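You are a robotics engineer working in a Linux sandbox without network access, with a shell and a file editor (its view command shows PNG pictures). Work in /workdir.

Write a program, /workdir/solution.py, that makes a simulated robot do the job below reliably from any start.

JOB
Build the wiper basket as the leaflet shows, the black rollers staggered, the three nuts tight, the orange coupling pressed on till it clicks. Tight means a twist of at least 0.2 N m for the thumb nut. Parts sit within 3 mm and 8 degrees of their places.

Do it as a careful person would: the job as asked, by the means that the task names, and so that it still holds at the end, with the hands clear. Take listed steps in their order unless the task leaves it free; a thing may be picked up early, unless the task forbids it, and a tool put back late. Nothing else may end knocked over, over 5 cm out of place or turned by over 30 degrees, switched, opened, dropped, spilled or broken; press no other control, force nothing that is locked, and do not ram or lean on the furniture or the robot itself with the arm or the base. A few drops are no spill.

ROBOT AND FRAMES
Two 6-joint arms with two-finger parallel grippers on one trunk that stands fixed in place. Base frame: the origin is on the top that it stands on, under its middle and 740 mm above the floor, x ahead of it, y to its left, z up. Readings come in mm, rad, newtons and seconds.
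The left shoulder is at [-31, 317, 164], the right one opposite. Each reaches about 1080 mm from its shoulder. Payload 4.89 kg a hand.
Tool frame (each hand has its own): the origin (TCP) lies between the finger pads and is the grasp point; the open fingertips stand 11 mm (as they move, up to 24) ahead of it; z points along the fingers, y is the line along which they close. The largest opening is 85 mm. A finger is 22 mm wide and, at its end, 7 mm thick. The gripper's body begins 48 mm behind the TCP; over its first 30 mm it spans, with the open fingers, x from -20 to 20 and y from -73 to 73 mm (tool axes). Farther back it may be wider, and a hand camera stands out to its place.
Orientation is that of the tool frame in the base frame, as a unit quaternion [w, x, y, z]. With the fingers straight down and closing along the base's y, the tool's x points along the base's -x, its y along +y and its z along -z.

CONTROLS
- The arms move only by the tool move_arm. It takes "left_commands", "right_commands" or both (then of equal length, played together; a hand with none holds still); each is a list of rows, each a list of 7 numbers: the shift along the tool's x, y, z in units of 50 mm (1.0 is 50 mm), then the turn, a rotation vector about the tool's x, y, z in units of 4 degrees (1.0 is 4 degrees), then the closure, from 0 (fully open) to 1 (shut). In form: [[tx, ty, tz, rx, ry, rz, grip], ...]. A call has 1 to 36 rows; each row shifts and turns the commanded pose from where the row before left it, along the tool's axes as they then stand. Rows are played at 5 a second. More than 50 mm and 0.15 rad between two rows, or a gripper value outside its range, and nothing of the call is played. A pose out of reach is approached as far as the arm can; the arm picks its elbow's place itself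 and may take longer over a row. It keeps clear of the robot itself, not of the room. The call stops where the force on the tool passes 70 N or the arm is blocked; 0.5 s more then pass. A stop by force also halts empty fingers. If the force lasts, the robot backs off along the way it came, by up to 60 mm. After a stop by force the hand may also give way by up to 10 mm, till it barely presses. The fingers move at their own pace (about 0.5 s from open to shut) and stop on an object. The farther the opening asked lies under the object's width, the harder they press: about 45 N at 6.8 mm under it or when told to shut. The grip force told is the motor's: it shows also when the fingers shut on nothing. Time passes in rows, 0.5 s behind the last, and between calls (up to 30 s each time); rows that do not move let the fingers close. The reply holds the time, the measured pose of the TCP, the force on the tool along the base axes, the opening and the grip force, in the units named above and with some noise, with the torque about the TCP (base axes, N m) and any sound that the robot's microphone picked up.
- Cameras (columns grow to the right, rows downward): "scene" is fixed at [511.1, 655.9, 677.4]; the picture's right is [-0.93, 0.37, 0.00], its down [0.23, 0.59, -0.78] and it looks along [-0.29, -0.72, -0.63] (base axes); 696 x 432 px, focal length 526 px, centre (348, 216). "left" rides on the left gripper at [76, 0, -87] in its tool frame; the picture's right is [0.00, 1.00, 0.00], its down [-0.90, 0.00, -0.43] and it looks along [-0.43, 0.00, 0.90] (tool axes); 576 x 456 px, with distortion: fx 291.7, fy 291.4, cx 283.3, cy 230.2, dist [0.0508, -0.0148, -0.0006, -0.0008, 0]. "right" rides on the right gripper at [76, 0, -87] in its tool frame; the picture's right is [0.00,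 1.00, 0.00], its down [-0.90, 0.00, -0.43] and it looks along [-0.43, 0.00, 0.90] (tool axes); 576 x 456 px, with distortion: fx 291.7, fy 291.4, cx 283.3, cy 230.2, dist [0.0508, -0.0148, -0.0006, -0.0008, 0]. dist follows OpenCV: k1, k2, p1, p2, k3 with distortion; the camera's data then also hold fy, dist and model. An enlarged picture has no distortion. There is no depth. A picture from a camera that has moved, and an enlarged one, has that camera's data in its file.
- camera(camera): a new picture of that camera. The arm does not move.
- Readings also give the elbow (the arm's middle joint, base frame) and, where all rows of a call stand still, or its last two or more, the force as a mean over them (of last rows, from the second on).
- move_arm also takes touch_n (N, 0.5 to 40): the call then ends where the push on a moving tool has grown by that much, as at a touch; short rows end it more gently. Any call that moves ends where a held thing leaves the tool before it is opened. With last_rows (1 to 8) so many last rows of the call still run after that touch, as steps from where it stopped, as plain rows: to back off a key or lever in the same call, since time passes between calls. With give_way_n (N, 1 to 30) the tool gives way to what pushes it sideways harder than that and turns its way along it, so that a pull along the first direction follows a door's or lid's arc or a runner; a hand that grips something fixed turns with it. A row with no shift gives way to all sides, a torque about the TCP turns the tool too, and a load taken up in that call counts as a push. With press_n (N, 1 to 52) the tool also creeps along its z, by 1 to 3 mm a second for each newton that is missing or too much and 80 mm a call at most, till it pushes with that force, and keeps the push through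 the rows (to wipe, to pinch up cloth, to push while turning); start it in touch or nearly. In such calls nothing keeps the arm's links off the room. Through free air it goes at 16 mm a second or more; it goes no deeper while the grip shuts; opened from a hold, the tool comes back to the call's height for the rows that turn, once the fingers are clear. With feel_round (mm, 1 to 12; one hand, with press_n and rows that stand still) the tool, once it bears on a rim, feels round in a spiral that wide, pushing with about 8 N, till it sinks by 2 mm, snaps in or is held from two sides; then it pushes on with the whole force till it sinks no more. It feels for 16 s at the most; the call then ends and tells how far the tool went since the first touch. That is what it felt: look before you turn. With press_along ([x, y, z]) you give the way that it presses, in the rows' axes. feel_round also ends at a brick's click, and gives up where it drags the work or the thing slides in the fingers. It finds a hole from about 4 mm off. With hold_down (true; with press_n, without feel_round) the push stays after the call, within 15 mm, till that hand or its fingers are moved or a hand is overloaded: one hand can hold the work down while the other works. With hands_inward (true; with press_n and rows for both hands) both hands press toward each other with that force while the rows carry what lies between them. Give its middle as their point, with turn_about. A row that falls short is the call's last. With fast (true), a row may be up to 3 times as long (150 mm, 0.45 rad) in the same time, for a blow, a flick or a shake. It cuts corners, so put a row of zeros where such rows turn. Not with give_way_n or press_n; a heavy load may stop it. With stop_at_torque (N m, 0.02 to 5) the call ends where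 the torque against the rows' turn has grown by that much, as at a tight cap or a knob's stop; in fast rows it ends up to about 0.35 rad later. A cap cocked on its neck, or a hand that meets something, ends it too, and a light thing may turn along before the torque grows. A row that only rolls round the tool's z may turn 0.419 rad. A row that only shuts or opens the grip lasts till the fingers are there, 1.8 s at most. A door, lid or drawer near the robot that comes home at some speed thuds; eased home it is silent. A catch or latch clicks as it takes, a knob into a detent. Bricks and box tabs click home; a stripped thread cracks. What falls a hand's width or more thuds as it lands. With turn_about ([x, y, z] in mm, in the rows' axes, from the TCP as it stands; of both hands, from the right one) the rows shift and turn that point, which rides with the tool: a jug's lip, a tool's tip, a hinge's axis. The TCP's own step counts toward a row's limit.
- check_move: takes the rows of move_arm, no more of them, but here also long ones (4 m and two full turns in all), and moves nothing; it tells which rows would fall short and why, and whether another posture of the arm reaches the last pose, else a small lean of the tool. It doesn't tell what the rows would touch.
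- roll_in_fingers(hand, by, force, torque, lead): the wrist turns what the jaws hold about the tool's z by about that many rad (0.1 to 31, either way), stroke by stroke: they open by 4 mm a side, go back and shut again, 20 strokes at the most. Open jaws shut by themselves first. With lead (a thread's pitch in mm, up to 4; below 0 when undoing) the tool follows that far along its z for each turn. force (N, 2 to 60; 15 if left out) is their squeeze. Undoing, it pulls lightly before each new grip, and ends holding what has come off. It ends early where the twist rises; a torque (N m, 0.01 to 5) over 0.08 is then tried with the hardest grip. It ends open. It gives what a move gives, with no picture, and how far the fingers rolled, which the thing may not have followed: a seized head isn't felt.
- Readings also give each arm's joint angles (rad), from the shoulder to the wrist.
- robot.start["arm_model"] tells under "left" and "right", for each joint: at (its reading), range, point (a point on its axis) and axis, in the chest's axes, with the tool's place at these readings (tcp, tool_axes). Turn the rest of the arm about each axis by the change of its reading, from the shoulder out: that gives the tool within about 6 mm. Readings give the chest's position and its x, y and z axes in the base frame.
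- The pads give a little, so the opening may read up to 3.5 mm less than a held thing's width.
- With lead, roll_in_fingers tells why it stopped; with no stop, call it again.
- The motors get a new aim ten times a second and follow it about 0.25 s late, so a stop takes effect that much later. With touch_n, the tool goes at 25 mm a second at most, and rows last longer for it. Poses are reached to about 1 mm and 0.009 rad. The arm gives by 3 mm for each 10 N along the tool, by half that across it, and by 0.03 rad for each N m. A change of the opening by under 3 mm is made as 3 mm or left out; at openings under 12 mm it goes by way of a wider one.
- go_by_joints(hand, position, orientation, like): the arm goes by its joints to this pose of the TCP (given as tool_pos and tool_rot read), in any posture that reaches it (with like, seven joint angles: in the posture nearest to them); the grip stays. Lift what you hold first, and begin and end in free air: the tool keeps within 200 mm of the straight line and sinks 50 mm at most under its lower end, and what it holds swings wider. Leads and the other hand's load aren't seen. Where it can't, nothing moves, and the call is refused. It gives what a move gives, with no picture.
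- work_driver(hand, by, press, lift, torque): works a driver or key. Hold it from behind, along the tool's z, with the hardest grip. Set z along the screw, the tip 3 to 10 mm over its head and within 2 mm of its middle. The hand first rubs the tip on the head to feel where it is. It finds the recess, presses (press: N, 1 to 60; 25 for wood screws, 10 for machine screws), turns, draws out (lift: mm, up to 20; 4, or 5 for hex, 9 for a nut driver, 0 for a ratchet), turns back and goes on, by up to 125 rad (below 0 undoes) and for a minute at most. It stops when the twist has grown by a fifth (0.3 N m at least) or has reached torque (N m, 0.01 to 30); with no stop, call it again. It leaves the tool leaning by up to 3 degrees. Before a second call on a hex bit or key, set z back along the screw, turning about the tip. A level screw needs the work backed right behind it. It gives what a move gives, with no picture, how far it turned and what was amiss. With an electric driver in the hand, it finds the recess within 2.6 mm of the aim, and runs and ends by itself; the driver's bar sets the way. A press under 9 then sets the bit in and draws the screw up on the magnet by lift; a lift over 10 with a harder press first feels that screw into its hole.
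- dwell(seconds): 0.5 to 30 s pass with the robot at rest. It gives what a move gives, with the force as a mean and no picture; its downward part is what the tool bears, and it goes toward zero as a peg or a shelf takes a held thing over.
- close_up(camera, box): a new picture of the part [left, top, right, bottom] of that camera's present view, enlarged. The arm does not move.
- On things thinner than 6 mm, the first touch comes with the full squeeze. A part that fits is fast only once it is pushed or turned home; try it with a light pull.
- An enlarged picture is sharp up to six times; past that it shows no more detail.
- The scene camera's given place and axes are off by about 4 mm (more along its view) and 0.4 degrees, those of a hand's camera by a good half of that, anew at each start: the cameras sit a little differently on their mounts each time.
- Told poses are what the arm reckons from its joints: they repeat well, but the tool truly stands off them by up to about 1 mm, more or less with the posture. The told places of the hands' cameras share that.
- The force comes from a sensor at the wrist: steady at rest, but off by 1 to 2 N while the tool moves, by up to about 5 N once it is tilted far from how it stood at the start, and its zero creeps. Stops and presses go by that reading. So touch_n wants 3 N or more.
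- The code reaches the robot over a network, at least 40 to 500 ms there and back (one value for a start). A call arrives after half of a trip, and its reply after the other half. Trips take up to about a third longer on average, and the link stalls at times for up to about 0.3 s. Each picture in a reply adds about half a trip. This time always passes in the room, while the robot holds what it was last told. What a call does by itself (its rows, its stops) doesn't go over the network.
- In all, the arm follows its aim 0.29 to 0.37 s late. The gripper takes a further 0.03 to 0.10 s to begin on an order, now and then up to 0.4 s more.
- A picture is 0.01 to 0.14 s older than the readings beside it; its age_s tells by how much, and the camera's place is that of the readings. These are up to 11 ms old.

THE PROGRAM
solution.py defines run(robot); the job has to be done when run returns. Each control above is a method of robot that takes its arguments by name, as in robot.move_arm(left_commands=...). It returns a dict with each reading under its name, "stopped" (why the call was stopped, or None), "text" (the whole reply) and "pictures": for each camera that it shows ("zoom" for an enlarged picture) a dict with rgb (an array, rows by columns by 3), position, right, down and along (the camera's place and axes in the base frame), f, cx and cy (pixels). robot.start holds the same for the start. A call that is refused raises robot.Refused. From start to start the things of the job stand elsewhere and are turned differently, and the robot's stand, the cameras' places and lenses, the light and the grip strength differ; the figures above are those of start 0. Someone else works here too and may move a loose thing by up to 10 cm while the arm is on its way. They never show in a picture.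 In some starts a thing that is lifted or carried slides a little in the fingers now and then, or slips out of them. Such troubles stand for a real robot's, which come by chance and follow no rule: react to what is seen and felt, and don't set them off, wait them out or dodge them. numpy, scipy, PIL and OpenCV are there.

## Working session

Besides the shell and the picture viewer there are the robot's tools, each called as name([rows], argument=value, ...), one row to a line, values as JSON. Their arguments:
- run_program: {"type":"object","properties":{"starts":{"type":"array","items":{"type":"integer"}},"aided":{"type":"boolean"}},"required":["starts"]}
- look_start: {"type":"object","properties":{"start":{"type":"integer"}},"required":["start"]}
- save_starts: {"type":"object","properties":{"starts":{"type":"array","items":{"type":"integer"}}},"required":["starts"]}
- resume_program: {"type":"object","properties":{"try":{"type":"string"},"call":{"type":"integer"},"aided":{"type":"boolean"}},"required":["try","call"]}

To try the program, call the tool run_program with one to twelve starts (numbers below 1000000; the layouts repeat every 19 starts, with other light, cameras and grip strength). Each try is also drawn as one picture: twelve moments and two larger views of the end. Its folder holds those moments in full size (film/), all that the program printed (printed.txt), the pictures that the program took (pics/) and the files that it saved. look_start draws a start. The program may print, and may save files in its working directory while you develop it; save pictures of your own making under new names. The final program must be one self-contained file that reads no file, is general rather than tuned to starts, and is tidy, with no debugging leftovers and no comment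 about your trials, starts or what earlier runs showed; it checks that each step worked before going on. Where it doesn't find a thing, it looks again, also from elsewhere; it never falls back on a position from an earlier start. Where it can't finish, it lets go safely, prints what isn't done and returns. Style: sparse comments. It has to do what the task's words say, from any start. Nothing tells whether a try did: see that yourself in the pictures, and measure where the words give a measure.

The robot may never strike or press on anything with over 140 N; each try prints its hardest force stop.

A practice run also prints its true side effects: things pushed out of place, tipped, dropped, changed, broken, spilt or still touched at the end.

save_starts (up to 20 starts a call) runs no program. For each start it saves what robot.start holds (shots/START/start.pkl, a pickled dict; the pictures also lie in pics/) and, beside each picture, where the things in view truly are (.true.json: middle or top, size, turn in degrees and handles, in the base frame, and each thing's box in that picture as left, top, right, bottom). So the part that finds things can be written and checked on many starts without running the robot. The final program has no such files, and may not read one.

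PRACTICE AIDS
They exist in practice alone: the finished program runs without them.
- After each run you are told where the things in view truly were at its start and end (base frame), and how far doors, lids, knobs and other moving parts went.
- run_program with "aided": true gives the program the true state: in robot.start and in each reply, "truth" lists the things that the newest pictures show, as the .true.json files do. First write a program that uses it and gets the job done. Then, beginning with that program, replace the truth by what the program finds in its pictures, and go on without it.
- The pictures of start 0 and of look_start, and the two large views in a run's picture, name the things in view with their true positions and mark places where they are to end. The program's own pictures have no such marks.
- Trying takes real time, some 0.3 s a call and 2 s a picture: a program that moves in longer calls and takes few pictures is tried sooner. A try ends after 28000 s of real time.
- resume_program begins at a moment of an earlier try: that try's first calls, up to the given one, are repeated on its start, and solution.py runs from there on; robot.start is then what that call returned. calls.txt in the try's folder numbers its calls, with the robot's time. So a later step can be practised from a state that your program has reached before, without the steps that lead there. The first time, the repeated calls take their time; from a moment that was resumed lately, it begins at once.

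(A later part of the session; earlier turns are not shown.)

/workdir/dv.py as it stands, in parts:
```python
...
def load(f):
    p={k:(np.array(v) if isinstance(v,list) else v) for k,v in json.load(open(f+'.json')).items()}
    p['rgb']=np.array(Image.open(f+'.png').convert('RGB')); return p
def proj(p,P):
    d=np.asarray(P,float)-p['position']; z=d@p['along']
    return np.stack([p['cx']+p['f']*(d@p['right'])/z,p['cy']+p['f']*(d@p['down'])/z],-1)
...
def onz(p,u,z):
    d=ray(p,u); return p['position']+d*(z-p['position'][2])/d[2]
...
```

View /workdir/view/a.png

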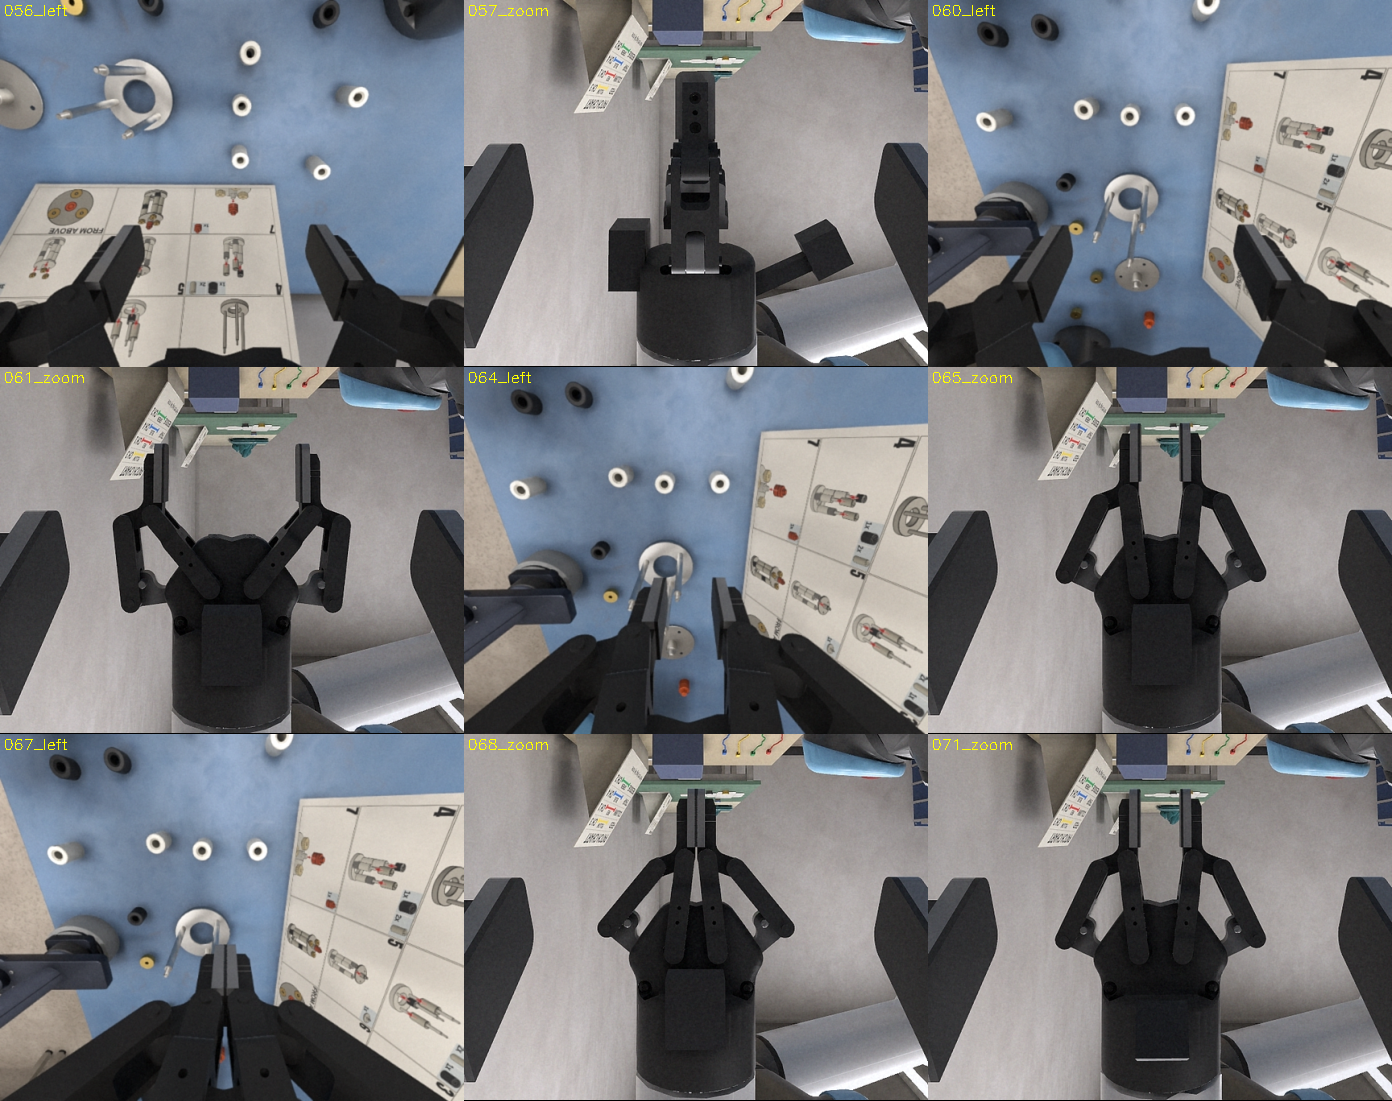

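```bash
cd /workdir
mkdir -p src; cat > src/1_core.py <<'E'
"""Builds the wiper basket: nine rollers, top plate, three thumb nuts, drive coupling.

Lengths are in mm, angles in rad. A tool pose is (x, y, z, yaw, tilt): the jaws close along a level
line, the hand camera stands toward the azimuth yaw, and tilt leans the wrist toward the camera.
"""
import cv2
import numpy as np
from scipy.spatial.transform import Rotation

PI = np.pi
DEG = PI / 180
UP = np.array([0.0, 0.0, 1.0])
SIDE = {'left': 1, 'right': -1}
FULL_GAP = 85.0
CAMERA_AT = np.array([76.0, 0.0, -87.0])


class Trouble(Exception):
    """A step did not work."""


# ---------------------------------------------------------------- geometry

def wrap(angle, period=2 * PI):
    return (angle + period / 2) % period - period / 2


def norm(v):
    return np.sqrt(np.sum(np.square(v), axis=-1))


def dot(a, b):
    return np.sum(a * b, axis=-1)


def unit(v):
    return v / np.maximum(norm(v), 1e-9)[..., None]


def heading(angle):
    angle = np.asarray(angle, float)
    return np.stack([np.cos(angle), np.sin(angle), 0 * angle], -1)


def turn(rotvec):
    return Rotation.from_rotvec(rotvec).as_matrix()


def tool_axes(pose):
    """Rotation matrices (columns x, y, z) of one pose or of an array of poses."""
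    pose = np.asarray(pose, float)
    out, tilt = heading(pose[..., 3]), pose[..., 4, None]
    x = out * np.cos(tilt) - UP * np.sin(tilt)
    z = -out * np.sin(tilt) - UP * np.cos(tilt)
    return np.stack([x, np.cross(z, x), z], -1)


def pose_of(position, axes):
    yaw = np.arctan2(axes[0, 1], -axes[1, 1])
    return np.r_[position, yaw, np.arctan2(-axes[2, 0], -axes[2, 2])]


def shifted(pose, shift):
    return np.asarray(pose, float) + np.r_[shift, 0, 0]


def tip_reach(gap):
    """How far the fingertips stand ahead of the TCP."""
    return np.sqrt(57.1 ** 2 - (gap / 2 - 5.1) ** 2) - 32.4


def chain(a, b, radius, count):
    """Spheres (x, y, z, r) along the line from a to b."""
    share = np.linspace(0, 1, count)[:, None]
    centres = np.asarray(a)[..., None, :] * (1 - share) + np.asarray(b)[..., None, :] * share
    return np.concatenate([centres, np.full(centres.shape[:-1] + (1,), radius)], -1)


def hand_spheres(gap):
    """The gripper and its camera as spheres in the tool frame."""
    y, z = gap / 2, tip_reach(gap)
    half = [(0, y + 24, z - 46, 12), (0, y / 2 + 42, z - 66, 13), (0, 58, z - 86, 15), (0, 18, -80, 24)]
    for x in (-1, 1):
        half += [(6.5 * x, y + 4, z - 5, 5.5), (5 * x, y + 7, z - 15, 8), (5 * x, y + 7, z - 29, 8),
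                 (9 * x, y + 9, z - 44, 10), (10 * x, y / 2 + 11, z / 2 - 54, 10), (9 * x, 9, -60, 12)]
    half = np.array(half, float)
    rest = [(0, 0, -112, 41), (0, 0, -150, 42), (0, 0, -195, 42), (-41, 0, -86, 20), (-41, 0, -105, 20),
            (81, 0, -98, 20), (55, 0, -112, 13)]
    return np.concatenate([half, half * [1, -1, 1, 1], rest])


class Posture:
    """Joint angles and link spheres of one arm for an array of tool poses (elbow up, wrist ahead)."""

    def __init__(self, side, poses):
        poses = np.atleast_2d(poses)
        self.tcp, self.axes = poses[:, :3], tool_axes(poses)
        x, z = self.axes[..., 0], self.axes[..., 2]
        base = np.array([60.0, 420.0 * side, 164.0])
        wrist3 = self.tcp - 242 * z
        span = norm((wrist3 - base)[:, :2])
        swing = np.arctan2(*(wrist3 - base)[:, 1::-1].T) + side * np.arcsin(134 / np.maximum(span, 135))
        ahead = heading(swing)
        inward = side * np.cross(ahead, UP)

        def leaning(angle):
            return np.sin(angle)[:, None] * ahead + np.cos(angle)[:, None] * UP

        link = leaning(wrap(np.arctan2(dot(z, ahead), z[:, 2]) - PI) + PI / 2)
        wrist2 = wrist3 - 100 * link
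        out, rise = dot(wrist2 - base, ahead), wrist2[:, 2] - base[2]
        bend = np.arccos(np.clip((out ** 2 + rise ** 2 - 425 ** 2 - 392 ** 2) / (2 * 425 * 392), -1, 1))
        lift = np.arctan2(out, rise) - np.arctan2(392 * np.sin(bend), 425 + 392 * np.cos(bend))
        self.roll = -side * np.arctan2(dot(np.cross(-link, x), z), dot(-link, x))
        self.bend = bend
        self.ok = ((span > 160) & (bend > 0.3) & (bend < 2.73) & (lift > -1.5) & (np.abs(wrap(swing)) < 2.8)
                   & (np.abs(self.roll) < 2.95) & (np.abs(dot(z, inward)) < 0.93))
        shoulder = base + 138 * inward
        elbow = shoulder + 425 * leaning(lift)
        foot = np.broadcast_to(base, shoulder.shape)
        self.trunk = np.concatenate([chain(foot - 150 * UP, foot - 110 * UP, 76, 2),
                                     chain(foot - 70 * UP, foot + 10 * UP, 66, 3),
                                     chain(foot + 50 * inward, shoulder + 12 * inward, 68, 3),
                                     chain(shoulder, elbow, 56, 11)[:, 1:]], 1)
        self.forearm = np.concatenate([chain(elbow, elbow - 131 * inward, 64, 4),
                                       chain(elbow - 131 * inward, wrist2 - 127 * inward, 44, 11)[:, 1:]], 1)
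        self.wrist = np.concatenate([chain(wrist2 - 145 * inward, wrist2, 46, 4),
                                     chain(wrist2 - 20 * link, wrist3, 46, 4),
                                     chain(wrist3 - 20 * z, wrist3, 46, 2)], 1)

    def carry(self, spheres):
        """Spheres of the tool frame, in the base frame."""
        centres = self.tcp[:, None] + np.einsum('nij,kj->nki', self.axes, spheres[:, :3])
        radii = np.broadcast_to(spheres[:, 3:], centres.shape[:-1] + (1,))
        return np.concatenate([centres, radii], -1)

    def spheres(self, gap):
        return np.concatenate([self.trunk, self.forearm, self.wrist, self.carry(hand_spheres(gap))], 1)


def gap_between(a, b):
    """Least gap between two sets of spheres, for each pose."""
    squared = (np.sum(a[..., :3] ** 2, -1)[..., :, None] + np.sum(b[..., :3] ** 2, -1)[..., None, :]
               - 2 * a[..., :3] @ np.swapaxes(b[..., :3], -1, -2))
    return (np.sqrt(np.maximum(squared, 0)) - a[..., :, None, 3] - b[..., None, :, 3]).min((-1, -2))


def gap_to_posts(spheres, posts):
    """Least gap between spheres and upright cylinders (x, y, radius, bottom, top), for each pose."""
    if not len(posts):
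        return np.full(len(spheres), np.inf)
    s, p = spheres[..., None, :], np.asarray(posts, float)
    across = np.hypot(s[..., 0] - p[:, 0], s[..., 1] - p[:, 1]) - p[:, 2]
    along = np.maximum(s[..., 2] - p[:, 4], p[:, 3] - s[..., 2])
    gap = np.hypot(np.maximum(across, 0), np.maximum(along, 0)) + np.minimum(np.maximum(across, along), 0)
    return (gap - s[..., 3]).min((-1, -2))


MAST_POSTS = [(0, 0, 51, 0, 50), (0, 0, 44, 50, 90), (-80, 0, 37, 86, 122), (-35, 0, 30, 86, 106),
              (10, 0, 30, 86, 106), (40, 0, 30, 86, 106), (62, 12, 17, 86, 106), (62, -12, 17, 86, 106)]
MAST_POLE = chain([0, 0, 105.0], [-155, 0, 810.0], 22, 30)
E
cat > t.py <<'E'
exec(open('src/1_core.py').read())
from dv import *
import pickle
ims=[]
for f,yaw,gap in (('057',180,85),('061',90,85),('065',90,25)):
    p=load('runs/006_start2/pics/'+f+'_zoom'); im=p['rgb'].copy(); im=(255*(im/255)**.6).astype(np.uint8)
    for s in Posture(1,[250,150,300,yaw*DEG,0]).carry(hand_spheres(gap))[0]:
        u=proj(p,s[:3]); cv2.circle(im,(int(u[0]),int(u[1])),int(s[3]*p['f']/((s[:3]-p['position'])@p['along'])),(255,0,0),1)
    ims.append(im[:,90:-20])
top=np.hstack(ims); ims=[]
for k in (18,9):
    d=pickle.load(open(f'shots/{k}/start.pkl','rb')); p=d['pictures']['scene']; im=p['rgb'].copy()
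    S=[MAST_POLE]
    for h in SIDE:
        q=d[h+'_tool_rot']; P=Posture(SIDE[h],pose_of(d[h+'_tool_pos'],Rotation.from_quat(q[1:]+q[:1]).as_matrix())); S.append(P.spheres(85)[0]); print(P.roll,P.bend,d[h+'_joint angles'])
    for s in np.vstack(S):
        u=proj(p,s[:3]); cv2.circle(im,(int(u[0]),int(u[1])),int(s[3]*p['f']/((s[:3]-p['position'])@p['along'])),(255,0,0),1)
    ims.append(im)
Image.fromarray(np.vstack([top[:,:1392],np.hstack(ims)])).save('view/a.png')
for s in ([139,184,30,PI,0],[122,233,130,PI,0],[125,226,130,PI/2,0],[116,253,30,-PI/2,15*DEG],[97,310,30,-PI/2,30*DEG],[98,305,30,PI/2,-30*DEG]):
    P=Posture(1,s); H=P.carry(hand_spheres(85)); print(s[:3],P.bend.round(2),gap_between(H,P.trunk).round(),gap_between(P.wrist,P.trunk).round())
E
python3 t.py
```

```text
[-0.09219006] [1.86956965] [-0.093, -0.246, 0.0, 1.869, 1.625, 1.571, -0.093]
[0.37092828] [1.31680539] [0.374, 0.216, 0.0, 1.316, 1.532, 1.571, 0.372]
[-0.52334963] [1.95716177] [-0.524, -0.414, 0.0, 1.957, 1.545, 1.571, -0.522]
[0.54531561] [1.51909478] [0.546, 0.183, 0.0, 1.518, 1.702, 1.571, 0.546]
[139, 184, 30] [2.77] [67.] [23.]
[122, 233, 130] [2.62] [12.] [82.]
[125, 226, 130] [2.61] [19.] [83.]
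[116, 253, 30] [2.78] [55.] [23.]
[97, 310, 30] [2.78] [21.] [25.]
[98, 305, 30] [2.77] [8.] [29.]
```

View /workdir/view/a.png

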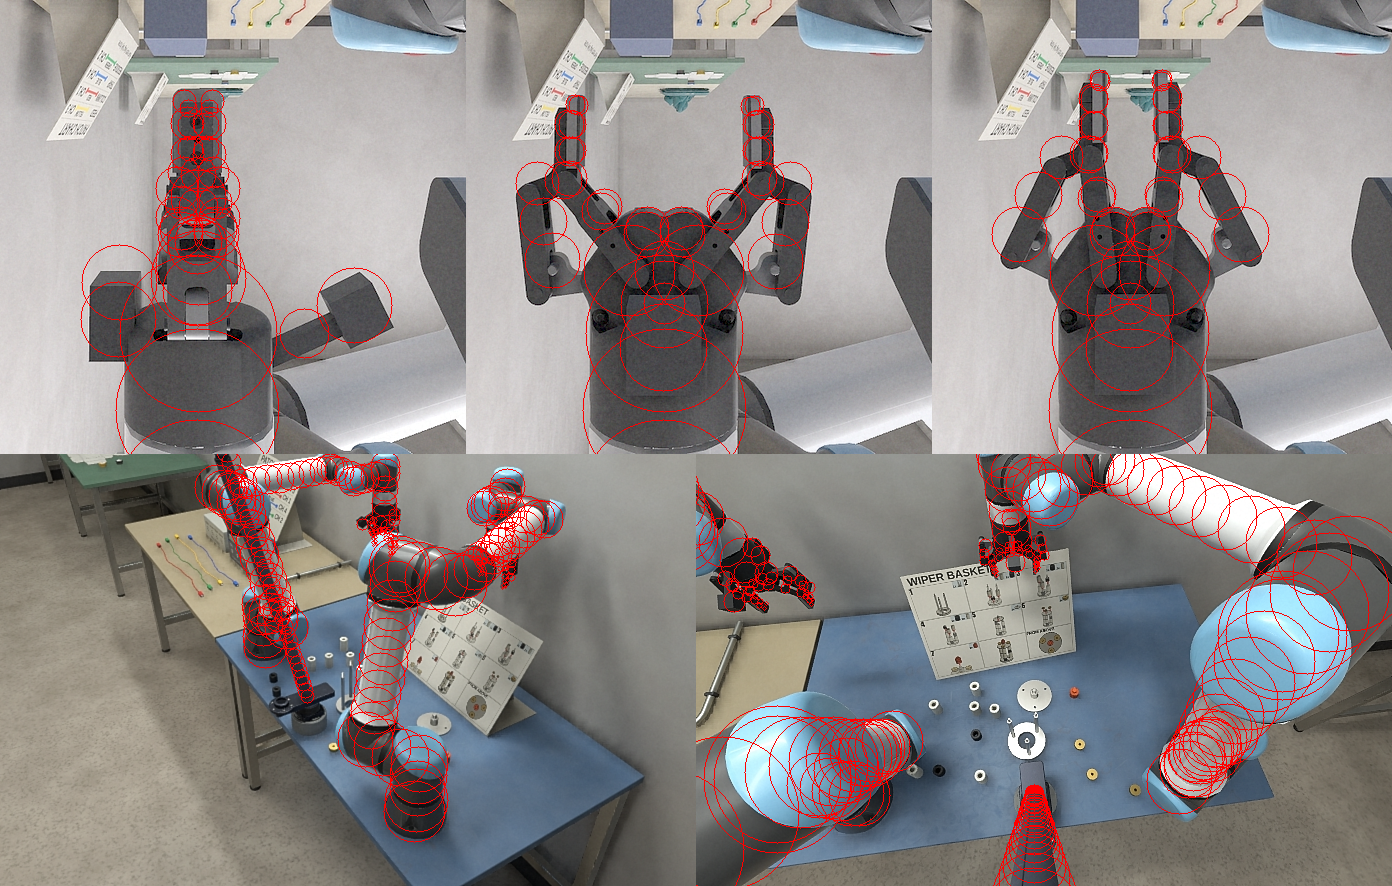

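```bash
cd /workdir; cat > src/2_motion.py <<'E'


# ---------------------------------------------------------------- motion

class Room:
    """What the arms have to keep clear of."""

    def __init__(self):
        self.hands = []
        self.things = []
        self.basket = None
        self.leaflet = None

    def fixed_gap(self, s):
        x, y, z, r = np.moveaxis(s, -1, 0)
        gap = np.maximum(620 - np.abs(y), z - 280)
        if self.leaflet is None:
            unseen = np.maximum(np.minimum(345 - x, x + 50), z - 266)
            return np.minimum(np.minimum(gap, unseen) - r, np.minimum(620 - x, x + 280) - r).min(-1)
        foot, back = self.leaflet[:2], heading(self.leaflet[2])[:2]
        deep, aside = (s[..., :2] - foot) @ back, (s[..., :2] - foot) @ [-back[1], back[0]]
        board = np.maximum.reduce([0.45 * z - 0.89 * deep, -deep, np.abs(aside) - 210, z - 266, deep - 200])
        wall = 620 - x if back[0] > 0 else x + 280
        return (np.minimum.reduce([gap, board, wall]) - r).min(-1)

    def slack(self, hand, poses, gap=None, load=None, skip=None):
        """For each pose, the room that is left beyond the safety margins; below zero it is not safe."""
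        arm = Posture(hand.side, poses)
        tool = arm.carry(hand_spheres(hand.gap if gap is None else gap))
        floor = (tool[..., 2] - tool[..., 3]).min(-1)
        own = [gap_between(tool, arm.trunk[:, :2]) - 10, gap_between(tool, arm.trunk[:, 2:]) - 21,
               gap_between(arm.wrist, arm.trunk) - 28, gap_between(tool, arm.forearm) - 20]
        if load is not None:
            tool = np.concatenate([tool, arm.carry(load)], 1)
            own.append(gap_between(arm.carry(load), arm.trunk) - 4)
        whole = np.concatenate([tool, arm.wrist, arm.forearm, arm.trunk[:, 5:]], 1)
        loose = [post for thing in self.things if thing is not skip for post in thing.posts()]
        gaps = own + [3 * floor, gap_to_posts(tool, MAST_POSTS) - 6, gap_between(whole, MAST_POLE) - 12,
                      self.fixed_gap(whole) - 10, gap_to_posts(tool, loose) - 4]
        if self.basket is not None and skip is not self.basket:
            gaps.append(gap_to_posts(tool, self.basket.posts()) - 2)
        gaps += [gap_between(whole, other.spheres()) - 30 for other in self.hands if other is not hand]
        return np.where(arm.ok, np.min(gaps, 0), -99.0)


def stride(a, b):
    """The length of a step between two poses, with turns counted at the camera's radius."""
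    return max(norm(b[:3] - a[:3]), 150 * np.hypot(b[3] - a[3], 1.5 * (b[4] - a[4])))


def line(a, b, spacing=10.0):
    return np.linspace(a, b, int(stride(a, b) / spacing) + 2)


class Hand:
    def __init__(self, robot, name, room):
        self.robot, self.name, self.room, self.side = robot, name, room, SIDE[name]
        self.asked_gap = FULL_GAP
        self.held = None
        self.mount = np.zeros(6)
        self.note(robot.start)
        self.aim = (self.position, self.axes)
        room.hands.append(self)

    def note(self, reply):
        self.reply = reply
        w, x, y, z = reply[self.name + '_tool_rot']
        self.position = np.array(reply[self.name + '_tool_pos'], float)
        self.axes = Rotation.from_quat([x, y, z, w]).as_matrix()
        self.pose = pose_of(self.position, self.axes)
        self.gap = float(np.clip(reply[self.name + '_finger_gap'], 0, FULL_GAP))
        self.force = np.array(reply.get(self.name + '_mean force', reply[self.name + '_contact_force']), float)
        self.torque = np.array(reply[self.name + '_wrist_torque'], float)

    def call(self, control, **arguments):
        """Runs a control that leaves the tool where it likes."""
        self.note(getattr(self.robot, control)(**arguments))
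        self.aim = (self.position, self.axes)
        return self.reply

    def spheres(self):
        return Posture(self.side, self.pose).spheres(self.gap)[0]

    def load(self):
        return None if self.held is None else self.held.spheres()

    def rows(self, poses):
        rows, (position, axes) = [], self.aim
        for pose in poses:
            ahead = tool_axes(pose)
            spin = Rotation.from_matrix(axes.T @ ahead).as_rotvec()
            rows.append([*map(float, axes.T @ (pose[:3] - position) / 50), *map(float, spin / (4 * DEG)),
                         1 - self.asked_gap / FULL_GAP])
            position, axes = pose[:3], ahead
        return rows

    def play(self, poses, **options):
        """Plays one row for each pose; tells why the call stopped, if it did."""
        self.note(self.robot.move_arm(**{self.name + '_commands': self.rows(poses)}, **options))
        self.aim = (poses[-1][:3], tool_axes(poses[-1]))
        off = norm(self.aim[0] - self.position) + 100 * norm(self.aim[1] - self.axes).max()
        if self.reply['stopped'] or 'press_n' in options or off > 3:
            self.aim = (self.position, self.axes)
        return self.reply['stopped']

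    def aimed(self):
        pose = pose_of(*self.aim)
        pose[3] = self.pose[3] + wrap(pose[3] - self.pose[3])
        return pose

    def follow(self, waypoints, pace=None, **options):
        """Goes straight from one waypoint to the next, easing in and out."""
        pace = pace or (36.0 if self.held is None else 26.0)
        calls, last = [[]], self.aimed()
        for goal in waypoints:
            need = max(norm(goal[:3] - last[:3]) / pace, np.hypot(*(goal - last)[3:]) / 0.135)
            pieces = int(need / 30) + 1
            for start, end in zip(*(lambda p: (p[:-1], p[1:]))(np.linspace(last, goal, pieces + 1))):
                count = int(np.ceil(need / pieces)) + (2 if need > 0.3 else 1)
                ramp = np.minimum(np.minimum(np.arange(1, count + 1), np.arange(count, 0, -1)), 3)
                if ramp.max() * need / pieces > ramp.sum():
                    ramp = np.r_[ramp[:count // 2], ramp.max(), ramp[count // 2:]]
                if len(calls[-1]) + len(ramp) > 35:
                    calls.append([])
                calls[-1] += list(start + np.outer(np.cumsum(ramp) / ramp.sum(), end - start))
            last = goal
        for poses in calls:
            stopped = self.play(poses + poses[-1:], **options)
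            if stopped:
                return stopped
            if norm(poses[-1][:3] - self.position) > 6 or abs(wrap(poses[-1][3] - self.pose[3])) > 0.06:
                return 'fell short'
        return None

    def near(self, pose):
        """The pose with its yaw unwound toward the present one."""
        pose = np.array(pose, float)
        pose[3] = self.pose[3] + wrap(pose[3] - self.pose[3])
        return pose

    def straight(self, pose, **options):
        return self.follow([self.near(pose)], **options)

    def set_gap(self, gap):
        self.asked_gap = float(np.clip(gap, 0, FULL_GAP))
        return self.play([self.aimed()] * 2)

    def passable(self, waypoints, spare):
        poses = np.concatenate([line(a, b) for a, b in zip(waypoints, waypoints[1:])])
        arm = Posture(self.side, poses)
        if np.abs(np.diff(arm.roll)).max() > 1:
            return False
        slack = self.room.slack(self, poses, load=self.load())
        way = np.r_[0, np.cumsum([stride(a, b) for a, b in zip(poses, poses[1:])])]
        ends = np.minimum(slack[0] - 1.5 + 0.15 * np.maximum(way - 60, 0),
                          max(slack[-1], 0) - 1.5 + 0.15 * np.maximum(way[-1] - way - 60, 0))
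        return bool(np.all(slack >= np.minimum(spare, np.minimum(ends, np.maximum(ends, spare)))))

    def route(self, goal):
        """Waypoints of a clear way to the goal, or None."""
        start, goal = self.aimed(), self.near(goal)
        other = goal - [0, 0, 0, np.copysign(2 * PI, goal[3] - start[3]), 0]
        rolls = Posture(self.side, np.concatenate([line(start, goal, 30)])).roll
        goals = [goal, other] if np.abs(np.diff(rolls)).max() < 1 else [other, goal]
        low = max(start[2], goal[2])
        levels = [low] + [z for z in (110, 160, 215, 270, 330) if z > low + 15]
        chance = np.random.default_rng(0)

        def at(pose, z):
            return shifted(pose, [0, 0, z - pose[2]])

        def ways():
            for end in goals:
                yield [end]
                for z in levels:
                    yield [at(start, z), at(end, z), end]
            for i in range(120):
                end, z = goals[i % 4 == 3], chance.uniform(low, max(low, 340))
                via = at(start + (end - start) * chance.uniform(0, 1, 5), z)
                via[:2] += chance.normal(0, 70, 2)
                yield [at(start, z), via, at(end, z), end]

        for way in ways():
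            if self.passable([start] + way, 10):
                return [b for a, b in zip([start] + way, way) if stride(a, b) > 0.01] or [goal]
        return None

    def travel(self, goal):
        way = self.route(goal)
        if way is None:
            raise Trouble(f'the {self.name} hand has no clear way')
        stopped = self.follow(way)
        if stopped:
            raise Trouble(f'the {self.name} hand was stopped: {stopped}')
E
cat > build.sh <<'E'
#!/bin/bash
cd /workdir; cat src/[0-9]*.py "$@" > solution.py; python3 -m py_compile solution.py
E
chmod +x build.sh
cat > exp.py <<'E'

def run(robot):
    room=Room(); L=Hand(robot,'left',room); R=Hand(robot,'right',room)
    def park(h): h.travel([300,440*h.side,330,PI,0])
    for h in sorted((L,R),key=lambda h:-abs(h.pose[1])): park(h)
    robot.camera(camera='scene')
    for h in (L,R):
        s=h.side
        for pose in ([170,190*s,340,PI,0],[170,130*s,340,-s*PI/2,0],[150,-20*s,340,s*PI/2,-25*DEG]):
            try: h.travel(pose)
            except Trouble as e: print(e,pose)
            robot.camera(camera=h.name)
        park(h)
E
./build.sh exp.py
cat > fake.py <<'E'
import pickle,numpy as np
from scipy.spatial.transform import Rotation
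class Fake:
    Refused=type('Refused',(Exception,),{})
    def __init__(s,k):
        s.start=pickle.load(open(f'shots/{k}/start.pkl','rb')); s.r=dict(s.start); s.n=0; s.t=0
        s.P={h:(np.array(s.r[h+'_tool_pos']),Rotation.from_quat(np.roll(s.r[h+'_tool_rot'],-1)).as_matrix()) for h in('left','right')}
    def move_arm(s,**k):
        s.r=dict(s.r); s.n+=1
        for h in('left','right'):
            rows=k.get(h+'_commands')
            if not rows: continue
            assert len(rows)<=36; s.t+=len(rows)*.2+.8
            p,R=s.P[h]
            for w in rows:
                w=np.array(w); assert np.linalg.norm(w[:3])<=1 and np.linalg.norm(w[3:6])*np.pi/45<=(.419 if np.abs(w[:5]).max()<1e-6 else .15) and 0<=w[6]<=1,w
                p=p+R@w[:3]*50; R=R@Rotation.from_rotvec(w[3:6]*np.pi/45).as_matrix()
            s.P[h]=p,R; s.r[h+'_tool_pos']=list(p); s.r[h+'_tool_rot']=list(np.roll(Rotation.from_matrix(R).as_quat(),1)); s.r[h+'_finger_gap']=85*(1-rows[-1][6])
        return s.r
    def camera(s,**k): return s.start
E
python3 -c "
import solution,fake,time
for k in range(19):
    t=time.time(); f=fake.Fake(k)
    try: solution.run(f)
    except solution.Trouble as e: print(e)
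    print(k,f.n,round(f.t),round(time.time()-t,1),end=' | ')
"
```

```text
the left hand has no clear way [170, 190, 340, 3.141592653589793, 0]
the left hand has no clear way [170, 130, 340, -1.5707963267948966, 0]
the left hand has no clear way [150, -20, 340, 1.5707963267948966, -0.4363323129985824]
the right hand has no clear way [170, -190, 340, 3.141592653589793, 0]
the right hand has no clear way [170, -130, 340, 1.5707963267948966, 0]
the right hand has no clear way [150, 20, 340, -1.5707963267948966, -0.4363323129985824]
0 4 11 4.2 | the left hand has no clear way [170, 190, 340, 3.141592653589793, 0]
the left hand has no clear way [170, 130, 340, -1.5707963267948966, 0]
the left hand has no clear way [150, -20, 340, 1.5707963267948966, -0.4363323129985824]
the right hand has no clear way [170, -190, 340, 3.141592653589793, 0]
the right hand has no clear way [170, -130, 340, 1.5707963267948966, 0]
the right hand has no clear way [150, 20, 340, -1.5707963267948966, -0.4363323129985824]
1 4 10 4.9 | the left hand has no clear way [170, 190, 340, 3.141592653589793, 0]
the left hand has no clear way [170, 130, 340, -1.5707963267948966, 0]
the left hand has no clear way [150, -20, 340, 1.5707963267948966, -0.4363323129985824]
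the right hand has no clear way [170, -190, 340, 3.141592653589793, 0]
the right hand has no clear way [170, -130, 340, 1.5707963267948966, 0]
the right hand has no clear way [150, 20, 340, -1.5707963267948966, -0.4363323129985824]
2 4 11 5.1 | the left hand has no clear way [170, 190, 340, 3.141592653589793, 0]
the left hand has no clear way [170, 130, 340, -1.5707963267948966, 0]
the left hand has no clear way [150, -20, 340, 1.5707963267948966, -0.4363323129985824]
the right hand has no clear way [170, -190, 340, 3.141592653589793, 0]
the right hand has no clear way [170, -130, 340, 1.5707963267948966, 0]
the right hand has no clear way [150, 20, 340, -1.5707963267948966, -0.4363323129985824]
3 4 12 4.8 | the left hand has no clear way [170, 190, 340, 3.141592653589793, 0]
the left hand has no clear way [170, 130, 340, -1.5707963267948966, 0]
the left hand has no clear way [150, -20, 340, 1.5707963267948966, -0.4363323129985824]
the right hand has no clear way [170, -190, 340, 3.141592653589793, 0]
the right hand has no clear way [170, -130, 340, 1.5707963267948966, 0]
the right hand has no clear way [150, 20, 340, -1.5707963267948966, -0.4363323129985824]
4 4 11 5.4 | the left hand has no clear way [170, 190, 340, 3.141592653589793, 0]
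the left hand has no clear way [170, 130, 340, -1.5707963267948966, 0]
the left hand has no clear way [150, -20, 340, 1.5707963267948966, -0.4363323129985824]
the right hand has no clear way [170, -190, 340, 3.141592653589793, 0]
the right hand has no clear way [170, -130, 340, 1.5707963267948966, 0]
the right hand has no clear way [150, 20, 340, -1.5707963267948966, -0.4363323129985824]
5 4 11 5.4 | the left hand has no clear way [170, 190, 340, 3.141592653589793, 0]
the left hand has no clear way [170, 130, 340, -1.5707963267948966, 0]
the left hand has no clear way [150, -20, 340, 1.5707963267948966, -0.4363323129985824]
the right hand has no clear way [170, -190, 340, 3.141592653589793, 0]
the right hand has no clear way [170, -130, 340, 1.5707963267948966, 0]
the right hand has no clear way [150, 20, 340, -1.5707963267948966, -0.4363323129985824]
6 4 12 4.3 | the left hand has no clear way [170, 190, 340, 3.141592653589793, 0]
the left hand has no clear way [170, 130, 340, -1.5707963267948966, 0]
the left hand has no clear way [150, -20, 340, 1.5707963267948966, -0.4363323129985824]
the right hand has no clear way [170, -190, 340, 3.141592653589793, 0]
the right hand has no clear way [170, -130, 340, 1.5707963267948966, 0]
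the right hand has no clear way [150, 20, 340, -1.5707963267948966, -0.4363323129985824]
7 4 13 4.7 | the left hand has no clear way [170, 190, 340, 3.141592653589793, 0]
the left hand has no clear way [170, 130, 340, -1.5707963267948966, 0]
the left hand has no clear way [150, -20, 340, 1.5707963267948966, -0.4363323129985824]
the right hand has no clear way [170, -190, 340, 3.141592653589793, 0]
the right hand has no clear way [170, -130, 340, 1.5707963267948966, 0]
the right hand has no clear way [150, 20, 340, -1.5707963267948966, -0.4363323129985824]
8 4 11 5.3 | the left hand has no clear way [170, 190, 340, 3.141592653589793, 0]
the left hand has no clear way [170, 130, 340, -1.5707963267948966, 0]
the left hand has no clear way [150, -20, 340, 1.5707963267948966, -0.4363323129985824]
the right hand has no clear way [170, -190, 340, 3.141592653589793, 0]
the right hand has no clear way [170, -130, 340, 1.5707963267948966, 0]
the right hand has no clear way [150, 20, 340, -1.5707963267948966, -0.4363323129985824]
9 4 11 5.2 | the left hand has no clear way [170, 190, 340, 3.141592653589793, 0]
the left hand has no clear way [170, 130, 340, -1.5707963267948966, 0]
the left hand has no clear way [150, -20, 340, 1.5707963267948966, -0.4363323129985824]
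the right hand has no clear way [170, -190, 340, 3.141592653589793, 0]
the right hand has no clear way [170, -130, 340, 1.5707963267948966, 0]
the right hand has no clear way [150, 20, 340, -1.5707963267948966, -0.4363323129985824]
10 4 11 4.3 | the left hand has no clear way [170, 190, 340, 3.141592653589793, 0]
the left hand has no clear way [170, 130, 340, -1.5707963267948966, 0]
the left hand has no clear way [150, -20, 340, 1.5707963267948966, -0.4363323129985824]
the right hand has no clear way [170, -190, 340, 3.141592653589793, 0]
the right hand has no clear way [170, -130, 340, 1.5707963267948966, 0]
the right hand has no clear way [150, 20, 340, -1.5707963267948966, -0.4363323129985824]
11 4 11 4.9 | the left hand has no clear way [170, 190, 340, 3.141592653589793, 0]
the left hand has no clear way [170, 130, 340, -1.5707963267948966, 0]
the left hand has no clear way [150, -20, 340, 1.5707963267948966, -0.4363323129985824]
the right hand has no clear way [170, -190, 340, 3.141592653589793, 0]
the right hand has no clear way [170, -130, 340, 1.5707963267948966, 0]
the right hand has no clear way [150, 20, 340, -1.5707963267948966, -0.4363323129985824]
12 4 11 4.4 | the left hand has no clear way [170, 190, 340, 3.141592653589793, 0]
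the left hand has no clear way [170, 130, 340, -1.5707963267948966, 0]
the left hand has no clear way [150, -20, 340, 1.5707963267948966, -0.4363323129985824]
the right hand has no clear way [170, -190, 340, 3.141592653589793, 0]
the right hand has no clear way [170, -130, 340, 1.5707963267948966, 0]
the right hand has no clear way [150, 20, 340, -1.5707963267948966, -0.4363323129985824]
13 4 10 4.1 | the left hand has no clear way [170, 190, 340, 3.141592653589793, 0]
the left hand has no clear way [170, 130, 340, -1.5707963267948966, 0]
the left hand has no clear way [150, -20, 340, 1.5707963267948966, -0.4363323129985824]
the right hand has no clear way [170, -190, 340, 3.141592653589793, 0]
the right hand has no clear way [170, -130, 340, 1.5707963267948966, 0]
the right hand has no clear way [150, 20, 340, -1.5707963267948966, -0.4363323129985824]
14 4 11 4.5 | the left hand has no clear way [170, 190, 340, 3.141592653589793, 0]
the left hand has no clear way [170, 130, 340, -1.5707963267948966, 0]
the left hand has no clear way [150, -20, 340, 1.5707963267948966, -0.4363323129985824]
the right hand has no clear way [170, -190, 340, 3.141592653589793, 0]
the right hand has no clear way [170, -130, 340, 1.5707963267948966, 0]
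the right hand has no clear way [150, 20, 340, -1.5707963267948966, -0.4363323129985824]
15 4 12 4.7 | the left hand has no clear way [170, 190, 340, 3.141592653589793, 0]
the left hand has no clear way [170, 130, 340, -1.5707963267948966, 0]
the left hand has no clear way [150, -20, 340, 1.5707963267948966, -0.4363323129985824]
the right hand has no clear way [170, -190, 340, 3.141592653589793, 0]
the right hand has no clear way [170, -130, 340, 1.5707963267948966, 0]
the right hand has no clear way [150, 20, 340, -1.5707963267948966, -0.4363323129985824]
16 4 12 3.7 | the left hand has no clear way [170, 190, 340, 3.141592653589793, 0]
the left hand has no clear way [170, 130, 340, -1.5707963267948966, 0]
the left hand has no clear way [150, -20, 340, 1.5707963267948966, -0.4363323129985824]
the right hand has no clear way [170, -190, 340, 3.141592653589793, 0]
the right hand has no clear way [170, -130, 340, 1.5707963267948966, 0]
the right hand has no clear way [150, 20, 340, -1.5707963267948966, -0.4363323129985824]
17 4 11 3.8 | the left hand has no clear way [170, 190, 340, 3.141592653589793, 0]
the left hand has no clear way [170, 130, 340, -1.5707963267948966, 0]
the left hand has no clear way [150, -20, 340, 1.5707963267948966, -0.4363323129985824]
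the right hand has no clear way [170, -190, 340, 3.141592653589793, 0]
the right hand has no clear way [170, -130, 340, 1.5707963267948966, 0]
the right hand has no clear way [150, 20, 340, -1.5707963267948966, -0.4363323129985824]
18 4 13 4.0 | 
```

```bash
cd /workdir; python3 - <<'E'
s=open('src/2_motion.py').read()
s=s.replace("""            unseen = np.maximum(np.minimum(345 - x, x + 50), z - 266)
            return np.minimum(np.minimum(gap, unseen) - r, np.minimum(620 - x, x + 280) - r).min(-1)
""","""            return (np.minimum.reduce([gap, 620 - x, x + 280]) - r).min(-1)
""")
s=s.replace("""        floor = (tool[..., 2] - tool[..., 3]).min(-1)
""","""        floor = (tool[..., 2] - tool[..., 3]).min(-1) - (270 if self.leaflet is None else 0)
""")
open('src/2_motion.py','w').write(s)
E
./build.sh exp.py; python3 -c "
import solution,fake,time
for k in range(19):
    t=time.time(); f=fake.Fake(k)
    try: solution.run(f)
    except solution.Trouble as e: print(e)
    print(k,f.n,round(f.t),round(time.time()-t,1),end=' | ')
" | head -8
```

```text
the left hand has no clear way [170, 190, 340, 3.141592653589793, 0]
the right hand has no clear way [170, -190, 340, 3.141592653589793, 0]
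0 8 42 1.5 | the left hand has no clear way [170, 190, 340, 3.141592653589793, 0]
the right hand has no clear way [170, -190, 340, 3.141592653589793, 0]
1 8 41 1.1 | the left hand has no clear way [170, 190, 340, 3.141592653589793, 0]
the right hand has no clear way [170, -190, 340, 3.141592653589793, 0]
2 8 41 1.0 | the left hand has no clear way [170, 190, 340, 3.141592653589793, 0]
the right hand has no clear way [170, -190, 340, 3.141592653589793, 0]
```

```bash
cd /workdir; cat > t.py <<'E'
import pickle,numpy as np
from dv import *
C={s:pickle.load(open(f'shots/{s}/start.pkl','rb'))['pictures']['scene'] for s in range(19)}
# lower edge of skirting board (floor) and far table edge
for s,u,e in [(1,(1308-696,365),(1300-696,245)),(8,(621,352),(578,240)),(6,(650,611-432),(598,517-432)),(3,(1260-696,482-432),(1150-696,487-432)),(10,(560,474-432),(515,485-432)),(12,(690,385),(678,303))]:
    print(s,onz(C[s],u,-740).round(),onz(C[s],e,0).round())
im=[cv2.resize(C[s]['rgb'][y:y+140,x:x+230],None,fx=2,fy=2) for s,x,y in((3,440,0),(10,466,0),(6,466,60))]
Image.fromarray(np.hstack(im)).save('view/a.png')
E
python3 t.py
```

```text
1 [  617. -1029.  -740.] [ 622. -564.    0.]
8 [  646. -1139.  -740.] [ 635. -574.    0.]
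6 [  644. -1303.  -740.] [ 646. -648.    0.]
3 [ -21. 1887. -740.] [ 13. 661.   0.]
10 [-232. 1478. -740.] [ 61. 648.   0.]
12 [  878. -1012.  -740.] [ 643. -574.    0.]
```

View /workdir/view/a.png

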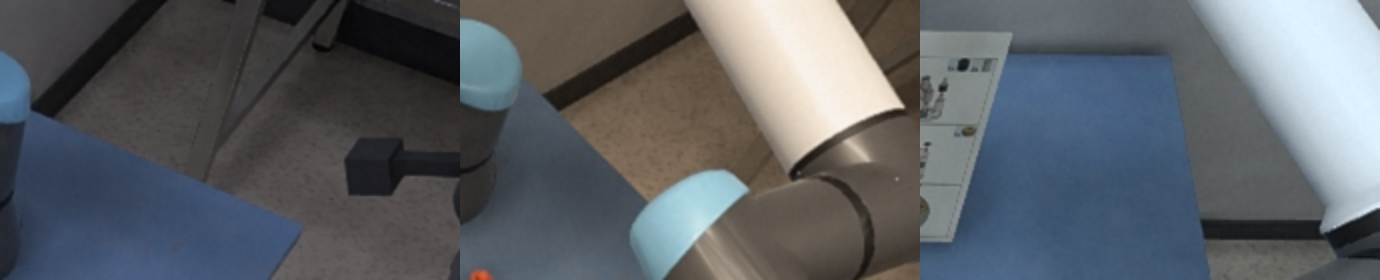

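```bash
cd /workdir; cat > t.py <<'E'
import pickle,numpy as np
from dv import *
C={s:pickle.load(open(f'shots/{s}/start.pkl','rb'))['pictures']['scene'] for s in range(19)}
for s,u in [(3,(465,57)),(3,(522,2)),(10,(516,54)),(10,(593,14)),(6,(631,180))]:
    print(s,onz(C[s],u,-740).round())
print(onz(C[3],(590,113),0).round(),onz(C[3],(340,10),0).round(),onz(C[10],(640,130),0).round())
E
python3 t.py
```

```text
3 [-350. 1581. -740.]
3 [-339. 2114. -740.]
10 [-293. 1262. -740.]
10 [-270. 1726. -740.]
6 [  639. -1215.  -740.]
[360. 664.  -0.] [-322.  646.    0.] [424. 747.   0.]
```

```bash
cd /workdir
sed -i 's/\[170,190\*s,340,PI,0\]/[185,125*s,340,PI,0]/; s/\[170,130\*s,340,-s\*PI\/2,0\]/[175,110*s,340,-s*PI\/2,5*DEG]/' exp.py; ./build.sh exp.py; python3 -c "
import solution,fake,time
for k in range(19):
    t=time.time(); f=fake.Fake(k)
    try: solution.run(f)
    except solution.Trouble as e: print(e)
    print(k,f.n,round(f.t),round(time.time()-t,1),end=' | ')
" | head -8
```

```text
0 10 48 0.2 | 1 10 47 0.2 | 2 10 47 0.2 | 3 10 47 0.2 | 4 10 48 0.2 | 5 10 47 0.2 | 6 10 47 0.2 | 7 10 47 0.2 | 8 10 48 0.2 | 9 10 47 0.2 | 10 10 48 0.2 | 11 10 48 0.2 | 12 10 48 0.2 | 13 10 47 0.2 | 14 10 48 0.2 | 15 10 48 0.2 | 16 10 48 0.2 | 17 10 47 0.2 | 18 10 47 0.2 | 
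```

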